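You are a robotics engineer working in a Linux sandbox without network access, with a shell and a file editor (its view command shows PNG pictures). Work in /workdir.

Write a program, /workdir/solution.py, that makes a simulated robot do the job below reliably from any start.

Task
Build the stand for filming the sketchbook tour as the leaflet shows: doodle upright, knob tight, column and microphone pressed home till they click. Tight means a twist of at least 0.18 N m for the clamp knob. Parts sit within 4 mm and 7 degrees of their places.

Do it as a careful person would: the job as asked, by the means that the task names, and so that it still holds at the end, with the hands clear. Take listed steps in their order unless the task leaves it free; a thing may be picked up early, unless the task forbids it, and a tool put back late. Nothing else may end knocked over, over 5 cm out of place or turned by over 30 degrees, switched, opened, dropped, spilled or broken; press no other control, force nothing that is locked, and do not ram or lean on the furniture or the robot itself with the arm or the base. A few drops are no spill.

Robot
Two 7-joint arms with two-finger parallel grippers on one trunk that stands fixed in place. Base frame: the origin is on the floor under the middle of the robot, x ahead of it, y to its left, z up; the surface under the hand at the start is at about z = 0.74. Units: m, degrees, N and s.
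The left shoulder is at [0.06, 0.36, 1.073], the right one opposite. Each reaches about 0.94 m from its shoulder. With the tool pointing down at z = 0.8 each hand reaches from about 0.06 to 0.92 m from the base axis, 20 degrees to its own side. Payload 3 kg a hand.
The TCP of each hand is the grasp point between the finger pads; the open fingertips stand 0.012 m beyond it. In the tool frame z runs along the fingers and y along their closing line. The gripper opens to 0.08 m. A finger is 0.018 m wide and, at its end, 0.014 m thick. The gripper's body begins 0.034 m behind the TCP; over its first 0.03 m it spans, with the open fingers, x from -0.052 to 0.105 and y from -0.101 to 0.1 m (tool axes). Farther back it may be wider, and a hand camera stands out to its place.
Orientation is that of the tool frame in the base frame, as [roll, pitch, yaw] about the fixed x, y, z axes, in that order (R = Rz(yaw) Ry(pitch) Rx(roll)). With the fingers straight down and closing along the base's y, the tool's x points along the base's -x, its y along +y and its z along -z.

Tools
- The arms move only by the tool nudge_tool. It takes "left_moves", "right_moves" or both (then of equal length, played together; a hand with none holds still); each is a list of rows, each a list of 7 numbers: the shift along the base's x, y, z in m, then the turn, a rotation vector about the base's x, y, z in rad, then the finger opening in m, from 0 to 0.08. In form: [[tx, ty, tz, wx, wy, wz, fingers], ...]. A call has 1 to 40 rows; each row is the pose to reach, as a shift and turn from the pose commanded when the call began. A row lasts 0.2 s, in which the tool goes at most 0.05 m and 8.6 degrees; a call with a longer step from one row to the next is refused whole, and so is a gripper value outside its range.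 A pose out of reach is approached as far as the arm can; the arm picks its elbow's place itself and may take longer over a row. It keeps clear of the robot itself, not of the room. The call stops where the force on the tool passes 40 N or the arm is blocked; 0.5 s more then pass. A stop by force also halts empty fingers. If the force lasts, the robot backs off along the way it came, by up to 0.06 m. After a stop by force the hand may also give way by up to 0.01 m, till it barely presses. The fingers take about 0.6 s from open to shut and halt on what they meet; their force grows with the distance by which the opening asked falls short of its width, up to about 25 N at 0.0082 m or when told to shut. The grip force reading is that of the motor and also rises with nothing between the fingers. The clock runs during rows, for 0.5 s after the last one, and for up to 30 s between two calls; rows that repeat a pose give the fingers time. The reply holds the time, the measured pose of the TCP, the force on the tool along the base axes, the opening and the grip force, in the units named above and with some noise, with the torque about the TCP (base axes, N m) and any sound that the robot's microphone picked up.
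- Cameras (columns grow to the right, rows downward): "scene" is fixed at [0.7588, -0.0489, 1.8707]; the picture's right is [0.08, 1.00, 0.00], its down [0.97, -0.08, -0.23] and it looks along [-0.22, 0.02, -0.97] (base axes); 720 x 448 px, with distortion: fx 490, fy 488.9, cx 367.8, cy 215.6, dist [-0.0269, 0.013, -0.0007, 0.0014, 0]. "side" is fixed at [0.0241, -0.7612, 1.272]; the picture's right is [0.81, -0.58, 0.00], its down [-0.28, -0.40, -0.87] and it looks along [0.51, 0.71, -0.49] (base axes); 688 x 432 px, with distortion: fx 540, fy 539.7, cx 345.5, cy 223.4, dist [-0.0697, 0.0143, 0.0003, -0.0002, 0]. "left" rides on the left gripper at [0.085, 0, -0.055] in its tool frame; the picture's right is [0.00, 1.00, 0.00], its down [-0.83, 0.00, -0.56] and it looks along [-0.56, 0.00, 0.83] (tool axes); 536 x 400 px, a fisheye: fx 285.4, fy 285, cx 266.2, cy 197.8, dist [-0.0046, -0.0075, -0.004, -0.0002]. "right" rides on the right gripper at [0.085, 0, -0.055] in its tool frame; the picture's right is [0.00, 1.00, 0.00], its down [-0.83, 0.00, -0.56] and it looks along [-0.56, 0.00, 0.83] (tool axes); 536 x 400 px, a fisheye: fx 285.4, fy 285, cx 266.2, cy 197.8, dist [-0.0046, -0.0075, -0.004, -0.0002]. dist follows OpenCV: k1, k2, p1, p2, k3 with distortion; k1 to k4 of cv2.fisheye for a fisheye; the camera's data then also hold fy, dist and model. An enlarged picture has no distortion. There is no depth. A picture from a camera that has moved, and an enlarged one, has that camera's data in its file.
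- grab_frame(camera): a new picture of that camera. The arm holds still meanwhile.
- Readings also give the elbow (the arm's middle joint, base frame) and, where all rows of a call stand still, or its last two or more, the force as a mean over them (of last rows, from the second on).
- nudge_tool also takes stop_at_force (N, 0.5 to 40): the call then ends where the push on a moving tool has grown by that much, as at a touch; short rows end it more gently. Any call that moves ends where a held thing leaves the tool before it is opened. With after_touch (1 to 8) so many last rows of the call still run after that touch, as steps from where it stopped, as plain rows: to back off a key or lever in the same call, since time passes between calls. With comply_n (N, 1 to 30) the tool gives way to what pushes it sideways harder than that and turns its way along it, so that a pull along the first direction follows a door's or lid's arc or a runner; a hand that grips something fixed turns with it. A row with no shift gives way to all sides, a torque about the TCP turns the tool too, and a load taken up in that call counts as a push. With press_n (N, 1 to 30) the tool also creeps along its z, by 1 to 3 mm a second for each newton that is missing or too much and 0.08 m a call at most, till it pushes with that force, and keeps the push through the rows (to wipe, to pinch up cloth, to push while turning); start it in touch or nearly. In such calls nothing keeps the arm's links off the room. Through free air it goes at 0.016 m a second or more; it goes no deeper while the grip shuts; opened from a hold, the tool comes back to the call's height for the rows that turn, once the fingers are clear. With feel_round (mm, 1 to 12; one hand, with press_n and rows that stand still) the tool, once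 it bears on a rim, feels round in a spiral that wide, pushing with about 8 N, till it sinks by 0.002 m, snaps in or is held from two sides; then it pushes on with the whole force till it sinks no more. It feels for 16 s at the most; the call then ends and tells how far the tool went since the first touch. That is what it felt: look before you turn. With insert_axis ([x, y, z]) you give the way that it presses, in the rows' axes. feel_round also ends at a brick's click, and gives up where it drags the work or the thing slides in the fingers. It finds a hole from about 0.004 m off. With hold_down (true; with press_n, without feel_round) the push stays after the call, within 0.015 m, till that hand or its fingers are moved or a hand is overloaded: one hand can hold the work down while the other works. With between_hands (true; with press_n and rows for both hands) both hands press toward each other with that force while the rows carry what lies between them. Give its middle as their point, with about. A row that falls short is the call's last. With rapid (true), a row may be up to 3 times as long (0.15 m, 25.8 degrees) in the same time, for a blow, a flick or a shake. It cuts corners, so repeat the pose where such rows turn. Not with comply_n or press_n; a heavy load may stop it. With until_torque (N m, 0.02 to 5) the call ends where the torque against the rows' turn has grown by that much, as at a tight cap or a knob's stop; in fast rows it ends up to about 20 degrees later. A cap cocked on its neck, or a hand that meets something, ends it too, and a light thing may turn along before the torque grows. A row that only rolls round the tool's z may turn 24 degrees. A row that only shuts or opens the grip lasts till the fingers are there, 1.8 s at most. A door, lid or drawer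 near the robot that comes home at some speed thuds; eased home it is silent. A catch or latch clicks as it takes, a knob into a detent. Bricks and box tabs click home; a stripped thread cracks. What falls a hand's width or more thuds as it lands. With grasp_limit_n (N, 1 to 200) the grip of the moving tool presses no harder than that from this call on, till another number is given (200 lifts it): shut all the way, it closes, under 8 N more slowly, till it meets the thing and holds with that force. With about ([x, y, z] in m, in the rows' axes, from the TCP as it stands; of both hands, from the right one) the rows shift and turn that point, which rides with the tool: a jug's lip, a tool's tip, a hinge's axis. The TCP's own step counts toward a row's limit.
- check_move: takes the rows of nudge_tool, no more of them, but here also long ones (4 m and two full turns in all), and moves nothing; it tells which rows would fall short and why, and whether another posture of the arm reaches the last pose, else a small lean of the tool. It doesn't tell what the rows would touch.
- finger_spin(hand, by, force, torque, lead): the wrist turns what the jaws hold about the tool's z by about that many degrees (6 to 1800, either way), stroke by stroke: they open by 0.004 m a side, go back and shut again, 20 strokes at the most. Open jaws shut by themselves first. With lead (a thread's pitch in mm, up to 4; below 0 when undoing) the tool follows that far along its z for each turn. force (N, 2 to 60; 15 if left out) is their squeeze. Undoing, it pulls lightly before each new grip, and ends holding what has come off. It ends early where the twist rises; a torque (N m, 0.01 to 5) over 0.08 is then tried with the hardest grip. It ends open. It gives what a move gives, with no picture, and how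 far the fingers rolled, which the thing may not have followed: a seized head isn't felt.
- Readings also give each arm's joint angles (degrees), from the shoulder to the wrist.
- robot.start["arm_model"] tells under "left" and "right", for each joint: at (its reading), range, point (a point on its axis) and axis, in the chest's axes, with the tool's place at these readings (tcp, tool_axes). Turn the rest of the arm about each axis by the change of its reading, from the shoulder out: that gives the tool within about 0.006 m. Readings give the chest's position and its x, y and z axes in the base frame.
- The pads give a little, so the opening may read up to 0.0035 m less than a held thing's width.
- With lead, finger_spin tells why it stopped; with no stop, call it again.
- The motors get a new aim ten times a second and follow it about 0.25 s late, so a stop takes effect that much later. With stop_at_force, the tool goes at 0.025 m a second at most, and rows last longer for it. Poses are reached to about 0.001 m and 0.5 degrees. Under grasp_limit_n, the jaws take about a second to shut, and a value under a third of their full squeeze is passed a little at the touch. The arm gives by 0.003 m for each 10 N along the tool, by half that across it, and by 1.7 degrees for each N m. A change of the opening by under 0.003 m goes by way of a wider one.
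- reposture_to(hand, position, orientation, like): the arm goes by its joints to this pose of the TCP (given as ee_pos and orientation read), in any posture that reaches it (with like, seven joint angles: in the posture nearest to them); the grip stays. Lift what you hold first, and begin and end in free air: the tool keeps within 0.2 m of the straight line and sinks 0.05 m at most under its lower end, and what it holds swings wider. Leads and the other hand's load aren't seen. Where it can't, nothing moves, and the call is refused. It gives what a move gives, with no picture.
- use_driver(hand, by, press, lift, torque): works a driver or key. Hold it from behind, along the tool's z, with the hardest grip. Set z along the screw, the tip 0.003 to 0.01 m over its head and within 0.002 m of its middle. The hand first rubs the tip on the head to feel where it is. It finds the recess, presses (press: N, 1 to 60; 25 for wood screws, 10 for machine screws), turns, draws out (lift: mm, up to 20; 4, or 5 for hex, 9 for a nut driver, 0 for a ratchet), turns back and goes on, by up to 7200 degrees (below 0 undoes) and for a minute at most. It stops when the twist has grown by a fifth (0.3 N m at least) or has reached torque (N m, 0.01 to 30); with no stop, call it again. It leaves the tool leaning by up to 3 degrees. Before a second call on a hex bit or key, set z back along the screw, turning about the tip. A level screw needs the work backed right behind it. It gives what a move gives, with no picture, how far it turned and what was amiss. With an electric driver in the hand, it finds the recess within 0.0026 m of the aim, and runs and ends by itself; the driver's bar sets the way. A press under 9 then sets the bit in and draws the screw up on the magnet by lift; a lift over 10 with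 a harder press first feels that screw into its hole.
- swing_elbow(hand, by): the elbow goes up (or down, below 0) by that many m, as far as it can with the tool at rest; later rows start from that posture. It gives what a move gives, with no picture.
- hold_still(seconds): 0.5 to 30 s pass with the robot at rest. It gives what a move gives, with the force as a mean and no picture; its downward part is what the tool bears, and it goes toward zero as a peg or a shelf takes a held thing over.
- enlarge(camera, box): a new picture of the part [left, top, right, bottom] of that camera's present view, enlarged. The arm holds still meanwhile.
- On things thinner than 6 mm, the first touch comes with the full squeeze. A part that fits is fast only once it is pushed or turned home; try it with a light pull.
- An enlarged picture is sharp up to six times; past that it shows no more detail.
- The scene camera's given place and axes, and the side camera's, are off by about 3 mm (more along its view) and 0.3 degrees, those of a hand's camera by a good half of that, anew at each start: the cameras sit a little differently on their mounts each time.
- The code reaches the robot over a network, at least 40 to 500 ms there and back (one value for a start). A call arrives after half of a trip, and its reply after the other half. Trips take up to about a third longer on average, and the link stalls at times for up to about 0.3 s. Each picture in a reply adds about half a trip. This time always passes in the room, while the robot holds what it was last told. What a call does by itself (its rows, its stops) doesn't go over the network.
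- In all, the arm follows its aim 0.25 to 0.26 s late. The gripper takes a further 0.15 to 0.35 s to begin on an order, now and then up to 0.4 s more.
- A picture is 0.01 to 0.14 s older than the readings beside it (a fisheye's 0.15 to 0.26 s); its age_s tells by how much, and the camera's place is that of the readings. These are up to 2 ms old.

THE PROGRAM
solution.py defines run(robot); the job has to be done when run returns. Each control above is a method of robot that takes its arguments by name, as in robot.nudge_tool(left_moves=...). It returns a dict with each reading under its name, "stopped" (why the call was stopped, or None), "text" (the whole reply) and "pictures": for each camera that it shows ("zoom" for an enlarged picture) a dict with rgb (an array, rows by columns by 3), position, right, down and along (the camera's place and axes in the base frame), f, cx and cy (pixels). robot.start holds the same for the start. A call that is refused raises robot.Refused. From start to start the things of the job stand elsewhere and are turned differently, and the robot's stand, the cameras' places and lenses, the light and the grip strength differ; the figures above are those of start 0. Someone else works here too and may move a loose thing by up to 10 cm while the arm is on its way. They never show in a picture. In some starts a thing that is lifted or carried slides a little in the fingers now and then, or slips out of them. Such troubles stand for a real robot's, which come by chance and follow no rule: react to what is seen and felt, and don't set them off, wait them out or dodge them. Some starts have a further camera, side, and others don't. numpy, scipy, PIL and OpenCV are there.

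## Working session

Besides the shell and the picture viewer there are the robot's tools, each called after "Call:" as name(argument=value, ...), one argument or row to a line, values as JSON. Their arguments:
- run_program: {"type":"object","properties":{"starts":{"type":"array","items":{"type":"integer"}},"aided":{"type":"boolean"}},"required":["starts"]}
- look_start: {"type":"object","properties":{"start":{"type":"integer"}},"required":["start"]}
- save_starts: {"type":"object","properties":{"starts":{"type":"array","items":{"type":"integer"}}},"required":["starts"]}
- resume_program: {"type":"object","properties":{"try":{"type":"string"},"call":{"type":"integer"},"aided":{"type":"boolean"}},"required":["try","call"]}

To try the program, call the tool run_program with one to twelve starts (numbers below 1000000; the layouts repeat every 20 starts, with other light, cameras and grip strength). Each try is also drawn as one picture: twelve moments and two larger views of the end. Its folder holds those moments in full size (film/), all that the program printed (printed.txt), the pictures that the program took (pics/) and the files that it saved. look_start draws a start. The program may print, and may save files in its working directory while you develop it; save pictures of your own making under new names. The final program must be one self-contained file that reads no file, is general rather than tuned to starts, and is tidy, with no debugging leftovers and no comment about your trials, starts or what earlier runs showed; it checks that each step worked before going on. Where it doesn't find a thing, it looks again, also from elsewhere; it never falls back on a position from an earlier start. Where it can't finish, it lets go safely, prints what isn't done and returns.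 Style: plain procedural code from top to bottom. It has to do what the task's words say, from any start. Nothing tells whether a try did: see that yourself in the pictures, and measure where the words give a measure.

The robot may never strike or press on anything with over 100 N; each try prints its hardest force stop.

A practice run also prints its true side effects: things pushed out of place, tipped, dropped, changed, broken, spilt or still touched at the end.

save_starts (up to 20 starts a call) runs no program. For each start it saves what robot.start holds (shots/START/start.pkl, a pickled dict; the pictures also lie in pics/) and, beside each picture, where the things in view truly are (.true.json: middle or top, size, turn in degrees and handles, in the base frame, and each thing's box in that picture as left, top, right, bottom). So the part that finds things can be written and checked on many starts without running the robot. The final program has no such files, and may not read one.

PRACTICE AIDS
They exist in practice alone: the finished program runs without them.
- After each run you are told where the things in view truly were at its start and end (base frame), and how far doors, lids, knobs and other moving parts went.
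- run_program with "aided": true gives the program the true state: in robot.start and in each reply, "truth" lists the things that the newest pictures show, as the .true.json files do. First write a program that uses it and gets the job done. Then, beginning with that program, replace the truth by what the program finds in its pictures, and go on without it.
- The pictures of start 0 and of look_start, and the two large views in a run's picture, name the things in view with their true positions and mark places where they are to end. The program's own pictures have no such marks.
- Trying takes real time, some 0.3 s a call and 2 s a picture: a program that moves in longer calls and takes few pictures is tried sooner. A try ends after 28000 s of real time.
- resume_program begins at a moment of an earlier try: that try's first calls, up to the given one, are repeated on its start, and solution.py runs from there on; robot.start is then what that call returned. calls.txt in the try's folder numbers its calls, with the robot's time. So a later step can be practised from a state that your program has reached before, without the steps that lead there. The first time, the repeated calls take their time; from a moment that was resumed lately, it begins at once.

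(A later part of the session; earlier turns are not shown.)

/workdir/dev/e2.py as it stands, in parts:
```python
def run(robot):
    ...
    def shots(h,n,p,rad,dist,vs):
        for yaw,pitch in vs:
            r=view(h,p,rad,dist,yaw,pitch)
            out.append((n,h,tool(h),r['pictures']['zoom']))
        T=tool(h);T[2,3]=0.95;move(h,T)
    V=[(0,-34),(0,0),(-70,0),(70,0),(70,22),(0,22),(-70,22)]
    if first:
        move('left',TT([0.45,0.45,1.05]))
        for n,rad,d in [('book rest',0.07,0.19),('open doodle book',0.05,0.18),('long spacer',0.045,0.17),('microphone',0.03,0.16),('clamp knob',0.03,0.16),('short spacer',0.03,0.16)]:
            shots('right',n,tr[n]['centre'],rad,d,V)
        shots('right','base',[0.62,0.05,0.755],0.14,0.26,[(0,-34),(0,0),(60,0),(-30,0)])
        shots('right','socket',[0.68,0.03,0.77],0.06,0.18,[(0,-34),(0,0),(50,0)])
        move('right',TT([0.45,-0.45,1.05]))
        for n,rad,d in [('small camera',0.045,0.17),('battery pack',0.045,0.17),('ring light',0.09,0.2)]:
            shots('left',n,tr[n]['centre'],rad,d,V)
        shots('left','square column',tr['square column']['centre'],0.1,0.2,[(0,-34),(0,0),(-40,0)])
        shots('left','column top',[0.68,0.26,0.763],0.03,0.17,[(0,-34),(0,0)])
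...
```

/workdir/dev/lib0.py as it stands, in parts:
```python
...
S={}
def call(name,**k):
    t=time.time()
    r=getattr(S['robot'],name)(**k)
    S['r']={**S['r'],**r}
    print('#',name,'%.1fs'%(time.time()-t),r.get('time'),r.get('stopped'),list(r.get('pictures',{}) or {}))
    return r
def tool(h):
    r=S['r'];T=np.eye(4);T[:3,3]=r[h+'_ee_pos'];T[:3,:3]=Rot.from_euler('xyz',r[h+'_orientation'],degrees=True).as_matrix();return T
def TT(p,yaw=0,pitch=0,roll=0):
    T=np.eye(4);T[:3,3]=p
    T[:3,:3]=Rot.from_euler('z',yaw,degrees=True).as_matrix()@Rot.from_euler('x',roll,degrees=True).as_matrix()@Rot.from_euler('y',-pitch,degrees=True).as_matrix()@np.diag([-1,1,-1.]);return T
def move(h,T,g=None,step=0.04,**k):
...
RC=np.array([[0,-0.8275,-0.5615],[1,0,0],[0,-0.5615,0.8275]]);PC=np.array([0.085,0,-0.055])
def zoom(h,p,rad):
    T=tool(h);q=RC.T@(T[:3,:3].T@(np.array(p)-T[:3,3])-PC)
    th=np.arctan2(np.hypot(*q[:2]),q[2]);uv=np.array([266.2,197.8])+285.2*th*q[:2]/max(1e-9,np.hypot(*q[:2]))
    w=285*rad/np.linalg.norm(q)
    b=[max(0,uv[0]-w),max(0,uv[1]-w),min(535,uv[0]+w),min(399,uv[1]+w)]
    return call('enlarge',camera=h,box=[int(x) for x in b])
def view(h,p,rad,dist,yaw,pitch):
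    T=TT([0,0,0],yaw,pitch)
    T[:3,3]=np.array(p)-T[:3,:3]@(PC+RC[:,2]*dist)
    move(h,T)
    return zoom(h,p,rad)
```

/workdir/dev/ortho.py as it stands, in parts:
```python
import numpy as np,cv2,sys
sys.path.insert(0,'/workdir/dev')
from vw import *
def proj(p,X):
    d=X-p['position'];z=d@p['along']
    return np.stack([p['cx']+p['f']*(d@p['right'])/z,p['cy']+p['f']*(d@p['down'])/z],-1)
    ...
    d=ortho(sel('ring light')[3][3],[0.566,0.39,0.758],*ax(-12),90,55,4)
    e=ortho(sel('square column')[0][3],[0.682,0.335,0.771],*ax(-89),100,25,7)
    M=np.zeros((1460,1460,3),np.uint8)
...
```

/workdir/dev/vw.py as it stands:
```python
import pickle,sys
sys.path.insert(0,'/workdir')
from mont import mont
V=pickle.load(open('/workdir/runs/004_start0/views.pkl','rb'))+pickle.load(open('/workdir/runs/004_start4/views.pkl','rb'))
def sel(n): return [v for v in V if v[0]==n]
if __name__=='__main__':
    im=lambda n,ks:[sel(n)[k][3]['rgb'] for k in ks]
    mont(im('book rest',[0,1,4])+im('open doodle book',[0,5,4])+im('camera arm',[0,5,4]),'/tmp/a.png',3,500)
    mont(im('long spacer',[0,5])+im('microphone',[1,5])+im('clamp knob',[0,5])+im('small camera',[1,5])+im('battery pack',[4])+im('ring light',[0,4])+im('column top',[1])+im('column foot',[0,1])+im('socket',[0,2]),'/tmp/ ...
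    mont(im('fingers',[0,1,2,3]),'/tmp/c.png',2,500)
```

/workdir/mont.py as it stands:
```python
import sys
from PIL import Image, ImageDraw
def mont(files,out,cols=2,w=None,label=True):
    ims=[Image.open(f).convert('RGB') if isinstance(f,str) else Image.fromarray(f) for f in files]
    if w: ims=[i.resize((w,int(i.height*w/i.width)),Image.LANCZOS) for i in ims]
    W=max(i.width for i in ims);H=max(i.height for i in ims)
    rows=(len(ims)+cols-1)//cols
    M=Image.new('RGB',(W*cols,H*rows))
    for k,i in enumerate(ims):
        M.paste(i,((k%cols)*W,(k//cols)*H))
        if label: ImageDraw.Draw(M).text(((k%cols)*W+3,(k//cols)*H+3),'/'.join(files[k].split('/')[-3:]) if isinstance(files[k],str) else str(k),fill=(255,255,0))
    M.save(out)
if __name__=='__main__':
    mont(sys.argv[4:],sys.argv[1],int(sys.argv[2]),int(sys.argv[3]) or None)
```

View /tmp/a.png

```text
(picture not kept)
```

```bash
cd /workdir; cat > dev/p1_geom.py <<'E'
import cv2
import numpy as np
from scipy.spatial import cKDTree
from scipy.spatial.transform import Rotation

MM = 0.001
UP = np.array([0.0, 0.0, 1.0])


# ---------------------------------------------------------------- poses

def pose(place=(0, 0, 0), turn=(0, 0, 0)):
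    """4x4 pose from a place (m) and a rotation vector (degrees)."""
    T = np.eye(4)
    T[:3, :3] = Rotation.from_rotvec(np.radians(turn)).as_matrix()
    T[:3, 3] = place
    return T


def inverse(T):
    out = np.eye(4)
    out[:3, :3] = T[:3, :3].T
    out[:3, 3] = -T[:3, :3].T @ T[:3, 3]
    return out


def carry(T, points):
    return np.asarray(points) @ T[:3, :3].T + T[:3, 3]


def shifted(T, by):
    out = T.copy()
    out[:3, 3] += by
    return out


def turn_between(A, B):
    """Rotation vector (rad, base axes) that takes the orientation of A to that of B."""
    return Rotation.from_matrix(B[:3, :3] @ A[:3, :3].T).as_rotvec()


def degrees_between(A, B):
    return np.degrees(np.linalg.norm(turn_between(A, B)))


def distance(A, B):
    return np.linalg.norm(A[:3, 3] - B[:3, 3])


def nudged(T, step, about):
    """T after a small shift and turn (six numbers) about a point."""
    out = np.eye(4)
    out[:3, :3] = Rotation.from_rotvec(step[3:]).as_matrix()
    out[:3, 3] = about + step[:3] - out[:3, :3] @ about
    return out @ T


def unit(v):
    return v / np.maximum(np.linalg.norm(v, axis=-1, keepdims=True), 1e-12)


# ---------------------------------------------------------------- shapes (sizes in mm)

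def solid(colour, levels, x=0.0, y=0.0):
    """A skin over a run of rounded rectangles (half x, half y, corner radius, z), from below, outside first."""
    widest = max(level[2] for level in levels)
    steps = 0 if widest == 0 else 2 if widest < 2.2 else 4 if widest < 20 else 10
    rings = []
    for a, b, r, z in levels:
        ring = []
        for corner, (sx, sy) in enumerate([(1, 1), (-1, 1), (-1, -1), (1, -1)]):
            for angle in np.radians(90 * corner + np.linspace(0, 90, steps + 1)):
                ring.append([x + sx * (a - r) + r * np.cos(angle), y + sy * (b - r) + r * np.sin(angle), z])
        rings.append(ring)
    return colour, np.array(rings) * MM


def block(colour, a, b, low, high, x=0.0, y=0.0, r=0.0):
    return solid(colour, [(0, 0, 0, low), (a, b, r, low), (a, b, r, high), (0, 0, 0, high)], x, y)


def turned(colour, profile, x=0.0, y=0.0):
    return solid(colour, [(r, r, r, z) for r, z in profile], x, y)


def square(colour, profile, x=0.0, y=0.0):
    return solid(colour, [(a, a, 0, z) for a, z in profile], x, y)


def pillow(colour, a, b, low, high, r):
    """A block with all its edges rounded."""
    arc = [(r * (1 - np.sin(t)), r * (1 - np.cos(t))) for t in np.radians([0, 22.5, 45, 67.5, 90])]
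    lower = [(a - d, b - d, r - d, low + h) for d, h in arc]
    upper = [(a - d, b - d, r - d, high - h) for d, h in arc[::-1]]
    return solid(colour, [(0, 0, 0, low)] + lower + upper + [(0, 0, 0, high)])


def build_model(solids, spacing=1.5):
    """Faces, sample points on edges and sample points on faces of a list of solids."""
    faces, normals, colours = [], [], []
    points, tangents, sides, skin, skin_face = [], [], [], [], []
    for colour, rings in solids:
        fresh = np.linalg.norm(rings - np.roll(rings, 1, 1), axis=2).max(0) > 1e-7
        rings = rings[:, fresh]
        count, around = rings.shape[:2]
        index = -np.ones((count, around), int)
        for i in range(count - 1):
            for j in range(around):
                k = (j + 1) % around
                quad = np.array([rings[i, j], rings[i, k], rings[i + 1, k], rings[i + 1, j]])
                normal = np.cross(quad[2] - quad[0], quad[3] - quad[1])
                if np.linalg.norm(normal) < 1e-12:
                    continue
                index[i, j] = len(faces)
                amount = int(np.linalg.norm(normal) / 2 / (2 * spacing * MM) ** 2 + len(faces) * 0.618 % 1)
                u, v = ((np.arange(amount)[:, None] + len(faces)) * [0.7549, 0.5698] % 1).T
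                w0, w1 = np.linalg.norm(quad[1] - quad[0]), np.linalg.norm(quad[2] - quad[3])
                if abs(w1 - w0) > 1e-6:
                    v = (np.sqrt(w0 ** 2 + v * (w1 ** 2 - w0 ** 2)) - w0) / (w1 - w0)
                skin.extend(np.stack([(1 - u) * (1 - v), u * (1 - v), u * v, (1 - u) * v], 1) @ quad)
                skin_face += [len(faces)] * amount
                faces.append(quad)
                normals.append(unit(normal))
                colours.append(colour)
        if np.allclose(rings[0], rings[-1]):
            index[-1] = index[-2]
        for i in range(count - 1):
            for j in range(around):
                across = (rings[i, j], rings[i, (j + 1) % around], index[i, j], index[i - 1, j])
                along = (rings[i, j], rings[i + 1, j], index[i, j], index[i, j - 1])
                for start, end, one, other in (across, along):
                    length = np.linalg.norm(end - start)
                    if one < 0 or other < 0 or length < 1e-5 or normals[one] @ normals[other] > 0.9999:
                        continue
                    amount = max(1, round(length / (spacing * MM)))
                    for t in (np.arange(amount) + 0.5) / amount:
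                        points.append(start + t * (end - start))
                        tangents.append((end - start) / amount)
                        sides.append((one, other))
    model = dict(faces=faces, normals=normals, colours=colours, points=points, tangents=tangents,
                 sides=sides, skin=skin, skin_face=skin_face)
    model = {key: np.array(value) for key, value in model.items()}
    model['crease'] = np.einsum('ij,ij->i', *model['normals'][model['sides'].T]) < 0.85
    corners = model['faces'].reshape(-1, 3)
    model['middle'] = (corners.min(0) + corners.max(0)) / 2
    model['radius'] = np.linalg.norm(corners - model['middle'], axis=1).max()
    return model
E
cat > dev/p2_see.py <<'E'


# ---------------------------------------------------------------- seeing a known shape

def make_view(picture, camera, gain=(1.0, 1.0, 1.0)):
    """An enlarged picture with its camera's pose, in colours freed of the camera's cast."""
    T = np.eye(4)
    axes = np.array([picture['right'], picture['down'], picture['along']]).T
    T[:3, :3] = Rotation.from_matrix(axes).as_matrix()
    T[:3, 3] = picture['position']
    rgb = picture['rgb'].astype(np.float32) * np.float32(gain)
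    return dict(T=T, f=picture['f'], centre=np.array([picture['cx'], picture['cy']]), rgb=rgb,
                camera=camera, blockers=[], slopes={})


def project(view, points):
    local = (np.asarray(points) - view['T'][:3, 3]) @ view['T'][:3, :3]
    return view['centre'] + view['f'] * local[..., :2] / np.maximum(local[..., 2:], 1e-3)


def sample(image, pixels):
    grid = np.ascontiguousarray(pixels.reshape(len(pixels), -1, 2), np.float32)
    out = cv2.remap(image, grid, None, cv2.INTER_LINEAR, borderMode=cv2.BORDER_REPLICATE)
    return out.reshape(pixels.shape[:-1] + image.shape[2:])


def in_picture(view, pixels, margin=3):
    height, width = view['rgb'].shape[:2]
    return ((pixels > margin) & (pixels < np.array([width, height]) - 1 - margin)).all(-1)


def hidden(model, eye, points):
    """Which points lie behind a face of the model, seen from the eye; all in the model's frame."""
    faces = model['faces'] - eye
    reach = np.einsum('ij,ij->i', faces[:, 0], model['normals'])
    faces, normals, reach = faces[reach < 0], model['normals'][reach < 0], reach[reach < 0]
    rays = points - eye
    covered = rays @ normals.T < reach - 0.05 * MM
    for k in range(4):
        covered &= rays @ np.cross(faces[:, k], faces[:, (k + 1) % 4]).T <= 1e-14
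    return covered.any(1)


def unblocked(view, model, T, points):
    """Which points (in the model's frame) the view shows."""
    eye = view['T'][:3, 3]
    world = carry(T, points)
    seen = in_picture(view, project(view, world)) & ~hidden(model, carry(inverse(T), eye), points)
    for other, place in view['blockers']:
        if other is not model and seen.any():
            back = inverse(place)
            seen[seen] = ~hidden(other, carry(back, eye), carry(back, world[seen]))
    return seen


def visible_edges(view, model, T):
    """Indices of the edge points that the view shows, and whether each lies on an outline."""
    eye = carry(inverse(T), view['T'][:3, 3])
    facing = np.einsum('ijk,ik->ij', model['normals'][model['sides']], unit(eye - model['points']))
    outline = (facing.max(1) > 0) & (facing.min(1) <= 0)
    index = np.flatnonzero(outline | (model['crease'] & (facing.min(1) > 0.08)))
    index = index[unblocked(view, model, T, model['points'][index])]
    return index, outline[index]


def edge_pixels(view, model, T, index):
    """Pixel, unit normal and share of the picture (pixels of length) of edge points."""
    pixels = project(view, carry(T, model['points'][index]))
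    run = project(view, carry(T, model['points'][index] + model['tangents'][index])) - pixels
    return pixels, unit(run[:, ::-1] * [1, -1]), np.linalg.norm(run, axis=1)


def slopes(view, blur):
    """Gradients of the picture, on a scale on which dark and bright things show edges alike."""
    if blur not in view['slopes']:
        level = cv2.GaussianBlur(np.log(view['rgb'] + 30), (0, 0), blur)
        view['slopes'][blur] = [cv2.Sobel(level, -1, *way, scale=blur * 2.5 / 8) for way in ((1, 0), (0, 1))]
    return view['slopes'][blur]


def nearest_edges(view, pixels, normals, reach):
    """Offset (pixels) and strength of the best edge of the picture along each normal."""
    blur = 1.1 if reach < 8 else 1.8
    steps = np.arange(-np.ceil(reach) - 1, np.ceil(reach) + 2)
    line = pixels[:, None] + steps[:, None] * normals[:, None]
    gx, gy = (sample(image, line) for image in slopes(view, blur))
    nx, ny = normals[:, None, :1], normals[:, None, 1:]
    profile = np.linalg.norm(gx * nx + gy * ny, axis=2)
    askew = np.linalg.norm(gx * ny - gy * nx, axis=2)
    before, here, after = profile[:, :-2], profile[:, 1:-1], profile[:, 2:]
    strength = np.maximum(here - 1.5 * askew[:, 1:-1], 0) * (here >= before) * (here > after)
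    best = np.argmax(np.sqrt(strength) * np.exp(-(steps[1:-1] / reach) ** 2), axis=1)
    before, here, after, strength = (a[np.arange(len(best)), best] for a in (before, here, after, strength))
    fine = 0.5 * (after - before) / np.maximum(2 * here - before - after, 1e-6)
    return steps[best + 1] + np.clip(fine, -0.5, 0.5), strength


def edge_equations(view, model, T, reach, about):
    """Linear equations (rows, offsets in m, weights) for the small move of T that puts its edges on the picture's."""
    index, outline = visible_edges(view, model, T)
    if len(index) < 4:
        return np.zeros((0, 6)), np.zeros(0), np.zeros(0), index
    world = carry(T, model['points'][index])
    axes, eye = view['T'][:3, :3], view['T'][:3, 3]
    pixels, normals, share = edge_pixels(view, model, T, index)
    scale = view['f'] / ((world - eye) @ axes[:, 2])
    offset, strength = nearest_edges(view, pixels, normals, max(2.5, reach * np.median(scale)))
    lean = np.einsum('ij,ij->i', normals, pixels - view['centre']) / view['f']
    push = np.column_stack([normals, -lean]) @ axes.T
    weight = strength ** 2 / (strength ** 2 + 0.12 ** 2) * np.minimum(share / scale / (1.5 * MM), 2)
    return np.column_stack([push, np.cross(world - about, push)]), offset / scale, weight, index
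E
cat > dev/dims.py <<'E'
exec(open('/workdir/dev/p1_geom.py').read());exec(open('/workdir/dev/p2_see.py').read())
Q=[(1,1),(1,-1),(-1,1),(-1,-1)]
def collar(c,h,d): return square(c,[(d['hole'],0),(d['out'],0),(d['out'],h),(d['hole'],h),(d['hole'],0)])
def pin(d,z,x,y): return turned('steel',[(d['pr'],z),(d['pr'],d['pz']-1.5),(d['pr']-1,d['pz']),(0,d['pz'])],x,y)
def brk(c,a,b,t,l,z0,z1,x=0):
    o=[]
    for sx,sy in Q:
        o.append(block(c,t/2,l/2,z0,z1,x+sx*(a-t/2),sy*(b-l/2)));o.append(block(c,(l-t)/2,t/2,z0,z1,x+sx*(a-t-(l-t)/2),sy*(b-t/2)))
    return o
DEF={
'base':(dict(h=12,blue=98.8,sx=70,so=19.5,si=10,sh=44,fx=55,fy=-62,fa=36,fb=19,ft=3,fh=17,px=-30,py=52,pr=3,pz=19),lambda d:[block('black',100,100,0,d['h']-0.6,r=2),block('blue',d['blue'],d['blue'],d['h']-0.1,d['h']),
   square('black',[(d['so'],d['h']),(d['so'],d['sh']),(d['si'],d['sh']),(d['si'],d['h'])],d['sx']),
   solid('black',[(d['fa'],d['fb'],0,d['h']),(d['fa'],d['fb'],0,d['fh']),(d['fa']-d['ft'],d['fb']-d['ft'],0,d['fh']),(d['fa']-d['ft'],d['fb']-d['ft'],0,d['h'])],d['fx'],d['fy']),pin(d,d['h'],d['px'],d['py']),pin(d,d['h'],d['px'],-d['py'])]),
'book rest':(dict(a=29,b=59,h=6,pa=22.5,pb=35,ph=12,hy=52,hr=3.6,ba=29,bb=41.5,bt=3.5,bl=13,bh=21),lambda d:[block('wood',d['a'],d['b'],0,d['h'],r=4),block('wood',d['pa'],d['pb'],d['h'],d['ph'])]+[turned('black',[(d['hr'],d['h']),(d['hr'],d['h']+.1),(0,d['h']+.1)],0,s*d['hy']) for s in(1,-1)]+brk('wood',d['ba'],d['bb'],d['bt'],d['bl'],d['h'],d['bh'])),
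'open doodle book':(dict(a=24.5,b=37,h=2,pa=22.5,pb=32,ph=6.5,sp=.3),lambda d:[block('purple',d['a'],d['b'],0,d['h'],r=3),block('page',d['pa'],d['pb'],d['h'],d['ph'])]),
'long spacer':(dict(out=13,hole=8.6,h=60),lambda d:[collar('grey',d['h'],d)]),
'short spacer':(dict(out=13,hole=8.6,h=35),lambda d:[collar('orange',d['h'],d)]),
'microphone':(dict(r=7.5,z0=20,r1=8.5,R=10.5,z1=23,z2=34,r3=9,z3=38.5,r4=5.5,z4=41,h=42),lambda d:[turned('black',[(0,0),(d['r'],0),(d['r'],d['z0'])]),turned('yellow',[(0,d['z0']),(d['r1'],d['z0']),(d['R'],d['z1']),(d['R'],d['z2']),(d['r3'],d['z3']),(d['r4'],d['z4']),(0,d['h'])])]),
'clamp knob':(dict(r0=13,z0=4,R=15.6,h=18,hole=3),lambda d:[turned('red',[(d['hole'],0),(d['r0'],0),(d['r0'],d['z0']),(d['R'],d['z0']),(d['R'],d['h']),(d['hole'],d['h']),(d['hole'],0)])]),
'small camera':(dict(a=20,b=28,z0=11,h=36.6,r=3.5,sa=15,sb=22),lambda d:[turned('black',[(0,0),(11,0),(11,d['z0'])]),pillow('teal',d['a'],d['b'],d['z0'],d['h'],d['r']),block('black',d['sa'],d['sb'],d['h'],d['h']+.2)]),
'battery pack':(dict(a=32,b=15,h=20,r=2.5),lambda d:[pillow('green',d['a'],d['b'],0,d['h'],d['r'])]),
'ring light':(dict(out=13,hole=8.6,h=22,x=-100,R=50,r=34,rh=12,r0=1.5,nw=8,nh=10),lambda d:[collar('black',d['h'],d),block('black',19,d['nw'],0,d['nh'],-32),turned('white',[(d['r'],d['r0']),(d['R'],d['r0']),(d['R'],d['rh']),(d['r'],d['rh']),(d['r'],d['r0'])],d['x'])]),
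'camera arm':(dict(out=13,hole=8.6,h=22,x=-100,a=25,b=33,th=5,hr=12,nw=11,nh=8,px=-48,pr=3,pz=15,bt=3.5,bl=12,bh=11),lambda d:[collar('black',d['h'],d),block('black',31,d['nw'],0,d['nh'],-44),solid('black',[(d['hr'],d['hr'],d['hr'],0),(d['a'],d['b'],2,0),(d['a'],d['b'],2,d['th']),(d['hr'],d['hr'],d['hr'],d['th']),(d['hr'],d['hr'],d['hr'],0)],d['x']),pin(d,d['nh'],d['px'],0)]+brk('black',d['a'],d['b'],d['bt'],d['bl'],d['th'],d['bh'],d['x'])),
'square column':(dict(f0=6.5,fz=2.5,f=8,c0=26,c=13,c1=30,s=8,s1=164,t=5.5,t1=169,sr=2.6,h=179),lambda d:[square('steel',[(0,0),(d['f0'],0),(d['f'],d['fz']),(d['f'],d['c0']),(d['c'],d['c0']),(d['c'],d['c1']),(d['s'],d['c1']),(d['s'],d['s1']),(d['t'],d['t1']),(0,d['t1'])]),turned('steel',[(d['sr'],d['t1']),(d['sr'],d['h']-2),(1.3,d['h']),(0,d['h'])])]),
}
def overlay(view,model,T,gam=0.7):
    im=np.ascontiguousarray((255*np.clip(view['rgb']/255,0,1)**gam).astype(np.uint8))
    idx,out=visible_edges(view,model,T)
    for p,o in zip(project(view,carry(T,model['points'][idx])),out): cv2.circle(im,(int(p[0]*16),int(p[1]*16)),14,(255,0,255) if o else (0,255,255),-1,cv2.LINE_AA,4)
    return im
E
cat > dev/fitdims.py <<'E'
import sys;sys.path.insert(0,'/workdir/dev')
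from vw import sel,V,mont
exec(open('/workdir/dev/dims.py').read())
import pickle
def at(c,yaw,mid,tilt=(0,0,0)): return pose(c)@pose(turn=tilt)@pose(turn=(0,0,yaw))@pose(-np.array(mid)*MM)
INIT={'base':at([.61,.05,.74],0,[0,0,0]),'book rest':at([.507,-.427,.74],-72,[0,0,0]),'open doodle book':at([.446,-.282,.7548],-3,[0,0,0]),'long spacer':at([.561,-.319,.746],-41,[0,0,0]),'short spacer':at([.44,-.028,.74],33,[0,0,0]),
'microphone':at([.618,-.191,.746],0,[0,0,0]),'clamp knob':at([.586,-.129,.746],0,[0,0,0]),'small camera':at([.45,.059,.74],120,[0,0,0]),'battery pack':pose([.459,.264,.762],(0,0,-26))@pose(turn=(0,-14,0))@pose([0,0,-.01]),
'ring light':at([.566,.39,.746],-12,[-68.5,0,0]),'camera arm':at([.527,-.266,.746],104,[-56,0,0]),'square column':pose([.682,.335,.763],(0,0,1))@pose(turn=(90,0,0))@pose([0,0,-.0895])}
VN={'base':['base','socket'],'square column':['square column','column top','column foot']}
CAL={'left':np.eye(4),'right':np.eye(4),'r4':np.eye(4)}
D={n:dict(DEF[n][0]) for n in DEF};T=dict(INIT)
VS={n:[make_view(v[3],'r4' if n=='camera arm' else v[1]) for k in VN.get(n,[n]) for v in sel(k)] for n in DEF}
for n in VS:
    for v in VS[n]: v['T0']=v['T'].copy()
FLAT=[n for n in DEF if n not in('battery pack','square column','open doodle book')]
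def verts(n,d): return np.concatenate([r.reshape(-1,3) for c,r in DEF[n][1](d)])
def jac(n,m):
    # displacement of each sample per parameter, by interpolation between the two nearest vertices on its edge
    d=D[n];V0=verts(n,d);ends=[]
    for p,t in zip(m['points'],unit(m['tangents'])):
        q=V0-p;s=q@t;off=np.linalg.norm(q-s[:,None]*t,axis=1)
        a=np.argmin(np.where((off<1e-7)&(s<0),-s,9));b=np.argmin(np.where((off<1e-7)&(s>0),s,9))
        ends.append((a,b,-s[a]/(s[b]-s[a])))
    a,b,w=np.array(ends).T;a=a.astype(int);b=b.astype(int)
    J=[]
    for k in d:
        dv=(verts(n,{**d,k:d[k]+1e-3})-V0)/1e-6
        J.append(dv[a]*(1-w[:,None])+dv[b]*w[:,None])
    return np.array(J)
for it,reach in enumerate([5,4,3,3,2,2,1.5,1.5,1,1,.7,.7,.5,.5,.5]):
    off={};N=18
    for n in DEF: off[n]=N;N+=6+len(D[n])
    H=np.zeros((N,N));g=np.zeros(N);st={}
    for ci,c in enumerate(CAL): H[ci*6:ci*6+6,ci*6:ci*6+6]+=np.diag([.01]*3+[.01]*3)
    for n in DEF:
        m=build_model(DEF[n][1](D[n]));J=jac(n,m);ab=T[n][:3,3];o=off[n];st[n]=[]
        for v in VS[n]:
            v['T']=v['T0']@CAL[v['camera']]
            A,r,w,idx=edge_equations(v,m,T[n],reach*MM,ab)
            if len(r)==0: continue
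            w=w/(1+(r/(reach*MM*.4))**2)
            R=v['T'][:3,:3];X=carry(T[n],m['points'][idx])
            F=np.zeros((len(r),N));F[:,o:o+6]=A
            F[:,o+6:o+6+len(J)]=np.einsum('pij,ij->ip',J[:,idx],A[:,:3]@T[n][:3,:3])
            ci=list(CAL).index(v['camera'])*6
            F[:,ci:ci+3]=-A[:,:3]@R;F[:,ci+3:ci+6]=-np.cross(X-v['T'][:3,3],A[:,:3])@R
            H+=F.T@(F*w[:,None]);g+=F.T@(w*r);st[n].append(np.sqrt((w*r*r).sum()/w.sum())/MM)
        H[o:o+6,o:o+6]+=np.diag([.01]*3+[1e-4]*3)
        if n in FLAT:
            H[o+2,o+2]+=300;g[o+2]+=300*(INIT[n][2,3]-T[n][2,3]);w_=turn_between(T[n],INIT[n])
            for k in(0,1):H[o+3+k,o+3+k]+=10;g[o+3+k]+=10*w_[k]
        for i,k in enumerate(D[n]):
            p=1000 if it<5 else 1
            H[o+6+i,o+6+i]+=p;g[o+6+i]+=p*(DEF[n][0][k]-D[n][k])*MM
    x=np.linalg.solve(H,g)
    for ci,c in enumerate(CAL): CAL[c]=CAL[c]@pose(x[ci*6:ci*6+3],np.degrees(x[ci*6+3:ci*6+6]))
    for n in DEF:
        o=off[n];T[n]=nudged(T[n],x[o:o+6],T[n][:3,3])
        for i,k in enumerate(D[n]): D[n][k]+=x[o+6+i]/MM
for c in CAL: print(c,np.round(CAL[c][:3,3]/MM,2),np.round(np.degrees(turn_between(np.eye(4),CAL[c])),2))
ims=[]
for n in DEF:
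    print(n,np.round((T[n][:3,3]-INIT[n][:3,3])/MM,1),np.round(np.degrees(turn_between(INIT[n],T[n])),1),np.round(st[n],2));print('    ',{k:round(float(x),1) for k,x in D[n].items()})
    m=build_model(DEF[n][1](D[n]));k={'base':6,'ring light':3,'square column':1}.get(n,5)
    ims.append(overlay(VS[n][k],m,T[n]))
mont(ims,'/tmp/a.png',4,400)
pickle.dump((D,T,CAL),open('/tmp/dims.pkl','wb'))
E
time python3 dev/fitdims.py
```

```text
left [ 2.57  0.12 -2.31] [-0.01 -0.57  0.05]
right [ 1.67  0.34 -3.46] [-0.08  0.11  0.04]
r4 [-2.25 -0.12  2.98] [-0.19  0.46 -0.76]
base [ 0. -0.  0.] [ 0.   0.  -0.1] [0.18 0.31 0.17 0.21 0.21 0.37 0.28 0.28 0.27 0.19 0.22]
     {'h': 14.7, 'blue': 97.7, 'sx': 70.6, 'so': 19.0, 'si': 10.2, 'sh': 43.7, 'fx': 55.1, 'fy': -62.0, 'fa': 36.5, 'fb': 19.5, 'ft': 4.4, 'fh': 17.1, 'px': -29.9, 'py': 51.6, 'pr': 2.7, 'pz': 20.5}
book rest [ 0.6 -0.7  0. ] [0. 0. 0.] [0.24 0.18 0.11 0.16 0.15 0.24 0.22]
     {'a': 29.2, 'b': 59.3, 'h': 8.7, 'pa': 22.7, 'pb': 35.7, 'ph': 12.8, 'hy': 51.4, 'hr': 3.7, 'ba': 29.2, 'bb': 41.8, 'bt': 3.9, 'bl': 12.1, 'bh': 19.9}
open doodle book [-0.3 -0.7  1.8] [-0.1  0.2  0.2] [0.3  0.13 0.16 0.12 0.13 0.14 0.16]
     {'a': 24.7, 'b': 37.1, 'h': 0.6, 'pa': 22.5, 'pb': 31.2, 'ph': 4.7, 'sp': 0.3}
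long spacer [ 0.4 -0.5  0. ] [ 0. -0.  0.] [0.16 0.16 0.13 0.13 0.13 0.1  0.1 ]
     {'out': 13.1, 'hole': 8.7, 'h': 60.2}
short spacer [ 0.1 -0.5  0. ] [ 0.  -0.  -0.2] [0.16 0.19 0.15 0.1  0.19 0.12 0.12]
     {'out': 13.1, 'hole': 8.7, 'h': 35.2}
microphone [ 0.3 -0.2 -0. ] [0.  0.  0.5] [0.22 0.12 0.09 0.11 0.11 0.13 0.21]
     {'r': 8.1, 'z0': 19.9, 'r1': 8.6, 'R': 10.6, 'z1': 23.1, 'z2': 34.1, 'r3': 9.9, 'z3': 37.6, 'r4': 5.5, 'z4': 40.9, 'h': 42.0}
clamp knob [ 0.4 -0.5  0. ] [-0.   0.  -3.3] [0.16 0.15 0.16 0.21 0.16 0.17 0.16]
     {'r0': 13.3, 'z0': 4.4, 'R': 16.0, 'h': 18.0, 'hole': 3.3}
small camera [-0.1  1.   0. ] [-0.  -0.  -0.4] [0.15 0.1  0.24 0.11 0.1  0.11 0.13]
     {'a': 19.9, 'b': 27.9, 'z0': 10.9, 'h': 37.1, 'r': 3.9, 'sa': 15.0, 'sb': 22.0}
battery pack [-0.8  1.8  0.3] [ 6.7 -1.3  0.1] [0.11 0.16 0.11 0.2  0.15 0.18 0.15]
     {'a': 31.9, 'b': 14.8, 'h': 20.1, 'r': 2.6}
ring light [-0.7 -0.7  0. ] [-0.   0.  -0.7] [0.24 0.29 0.16 0.13 0.46 0.16 0.16]
     {'out': 12.8, 'hole': 8.5, 'h': 21.6, 'x': -100.1, 'R': 50.1, 'r': 34.0, 'rh': 11.6, 'r0': 3.1, 'nw': 7.9, 'nh': 11.1}
camera arm [-1. -1. -0.] [-0.   0.   1.1] [0.24 0.19 0.21 0.19 0.17 0.27 0.2 ]
     {'out': 12.8, 'hole': 8.8, 'h': 21.4, 'x': -99.6, 'a': 24.7, 'b': 32.6, 'th': 4.6, 'hr': 12.3, 'nw': 10.6, 'nh': 9.4, 'px': -48.0, 'pr': 3.1, 'pz': 15.9, 'bt': 3.0, 'bl': 12.4, 'bh': 9.7}
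square column [ 0.6  0.7 -0.2] [ 0.2  1.2 -0.7] [0.31 0.16 0.23 0.15 0.25 0.18 0.18 0.16]
     {'f0': 6.5, 'fz': 2.5, 'f': 8.0, 'c0': 26.3, 'c': 12.7, 'c1': 30.2, 's': 7.4, 's1': 163.9, 't': 5.4, 't1': 169.0, 'sr': 3.0, 'h': 179.5}
real	0m31.404s
user	0m49.859s
sys	0m2.627s
```

View /tmp/a.png

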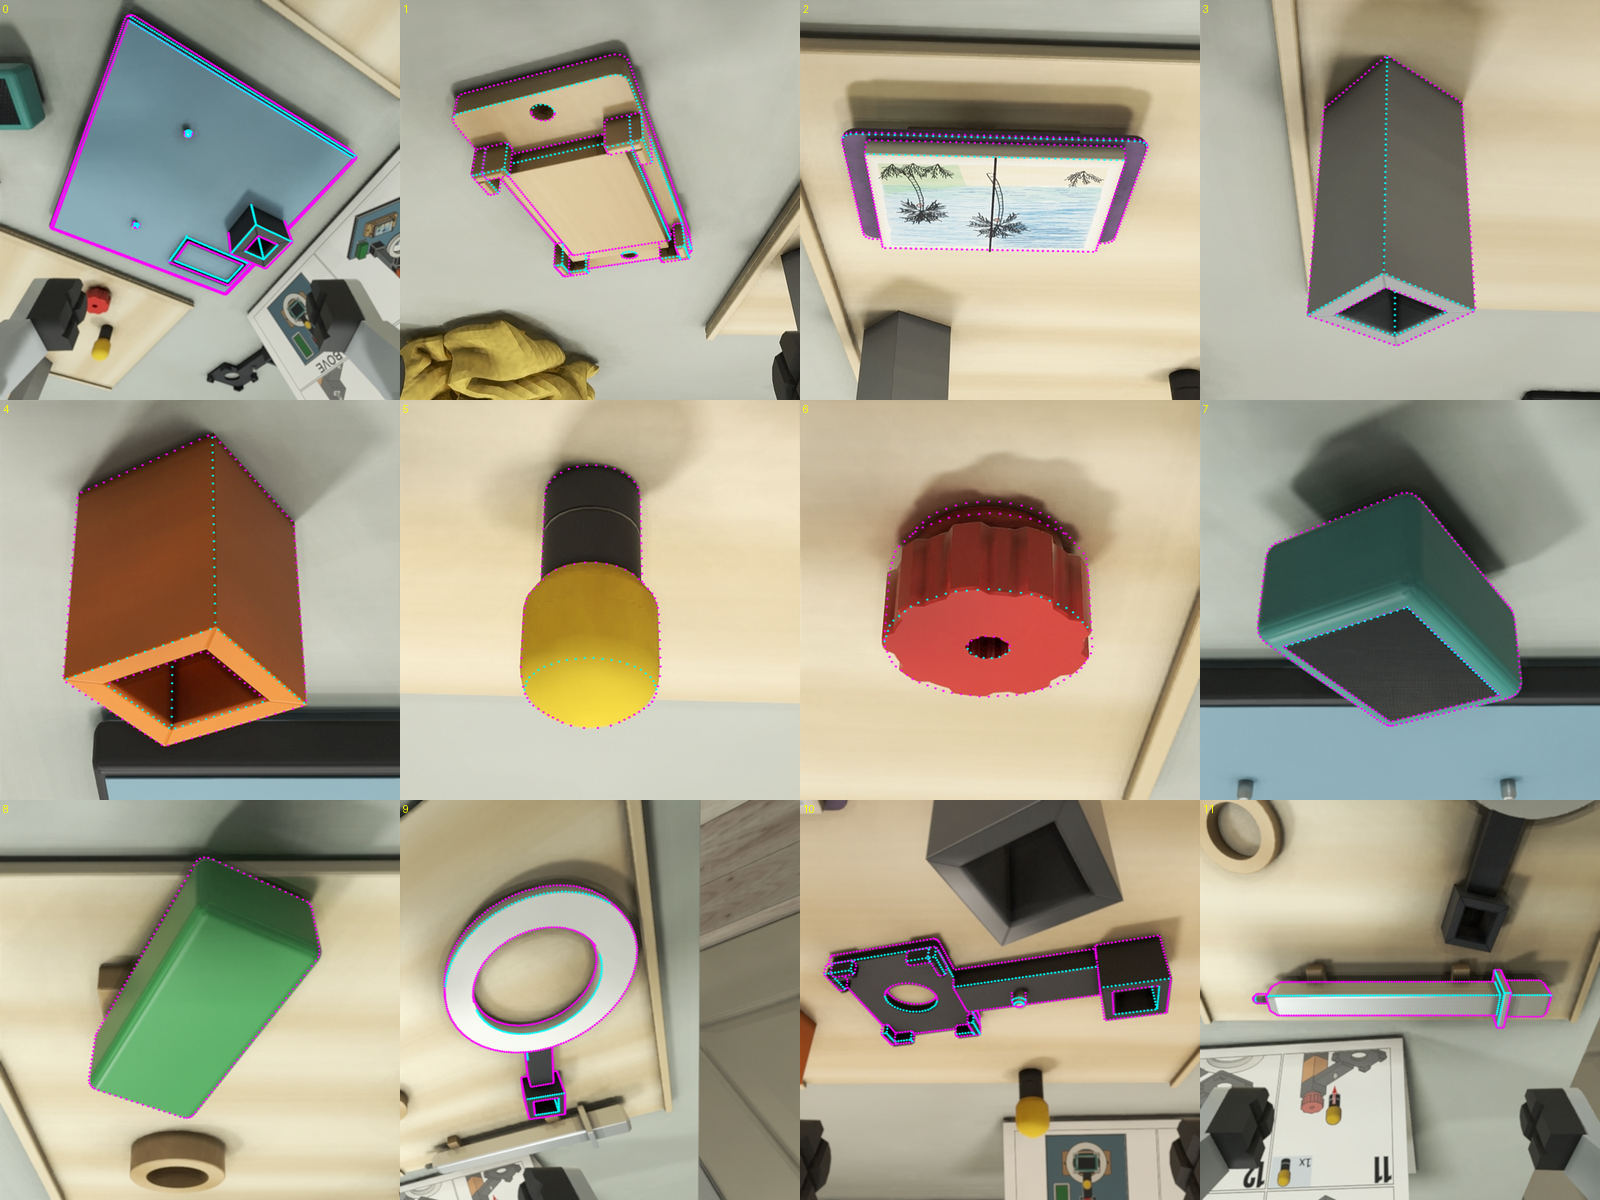

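```bash
cd /workdir; sed -i "s/^    print('#',name.*$//; s/^    print('   err'.*$//" dev/lib0.py; cat > dev/e3.py <<'E'
def run(robot):
    S['robot']=robot;S['r']=robot.start
    out=[]
    for h,s in (('left',1),('right',-1)):
        T=tool(h);T[2,3]=1.12;T[0,3]-=0.05;move(h,T);move(h,TT([0.27,0.62*s,1.12],30*s))
    call('hold_still',seconds=0.5)
    for j in range(3):
        for i in range(3):
            out.append(('scene','scene',None,call('enlarge',camera='scene',box=[max(0,i*240-6),max(0,j*149-4),min(720,i*240+246),min(448,j*149+154)])['pictures']['zoom']))
    tr={t['name']:t for t in robot.start['truth']}
    b=np.array(tr['filming stand base']['centre']);b[2]=0.755
    for h,s in (('left',1),('right',-1)):
        move(h,TT([b[0]-0.05,b[1]+0.1*s,1.08],0))
        for yaw,pitch,roll in [(0,-30,0),(-70*s,-10,0),(0,5,0),(70*s,-10,0)]:
            T=TT([0,0,0],yaw,pitch,roll);T[:3,3]=b+[0.01,0,0]-T[:3,:3]@(PC+RC[:,2]*0.24);move(h,T);call('hold_still',seconds=0.5)
            out.append(('base',h,tool(h),zoom(h,b+[0.01,0,0],0.1)['pictures']['zoom']))
        move(h,TT([b[0]-0.1,b[1]+0.1*s,1.08],0),0.03);call('hold_still',seconds=0.5)
        out.append(('fingers',h,tool(h),call('enlarge',camera=h,box=[186,225,346,385])['pictures']['zoom']));out.append(('opening',h,S['r'][h+'_opening'],None))
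        move(h,TT([0.45,0.33*s,1.1],0,-20),0.08);call('hold_still',seconds=0.5)
        out.append(('over',h,tool(h),call('enlarge',camera=h,box=[96,0,436,300])['pictures']['zoom']))
        move(h,TT([0.27,0.62*s,1.12],30*s))
    if abs(b[0]-0.66)<0.01 and abs(b[1]-0.05)<0.01 and tr['clamp knob']['centre'][0]<0.5:
        move('right',TT([0.5,-0.2,1.1]));move('right',TT([0.5,-0.15,1.08],90,56))
        for yaw in (0,90):
            move('left',TT([0.5,0.22,1.05],yaw),0.04);call('hold_still',seconds=1)
            out.append(('grip','right',tool('left'),zoom('right',[0.5,0.22,1.15],0.16)['pictures']['zoom']))
            out.append(('grip','right',tool('left'),zoom('right',[0.5,0.22,1.08],0.06)['pictures']['zoom']))
    pickle.dump(out,open('views.pkl','wb'))
E
cat dev/lib0.py dev/e3.py > solution.py
```

```text
(no output)
```

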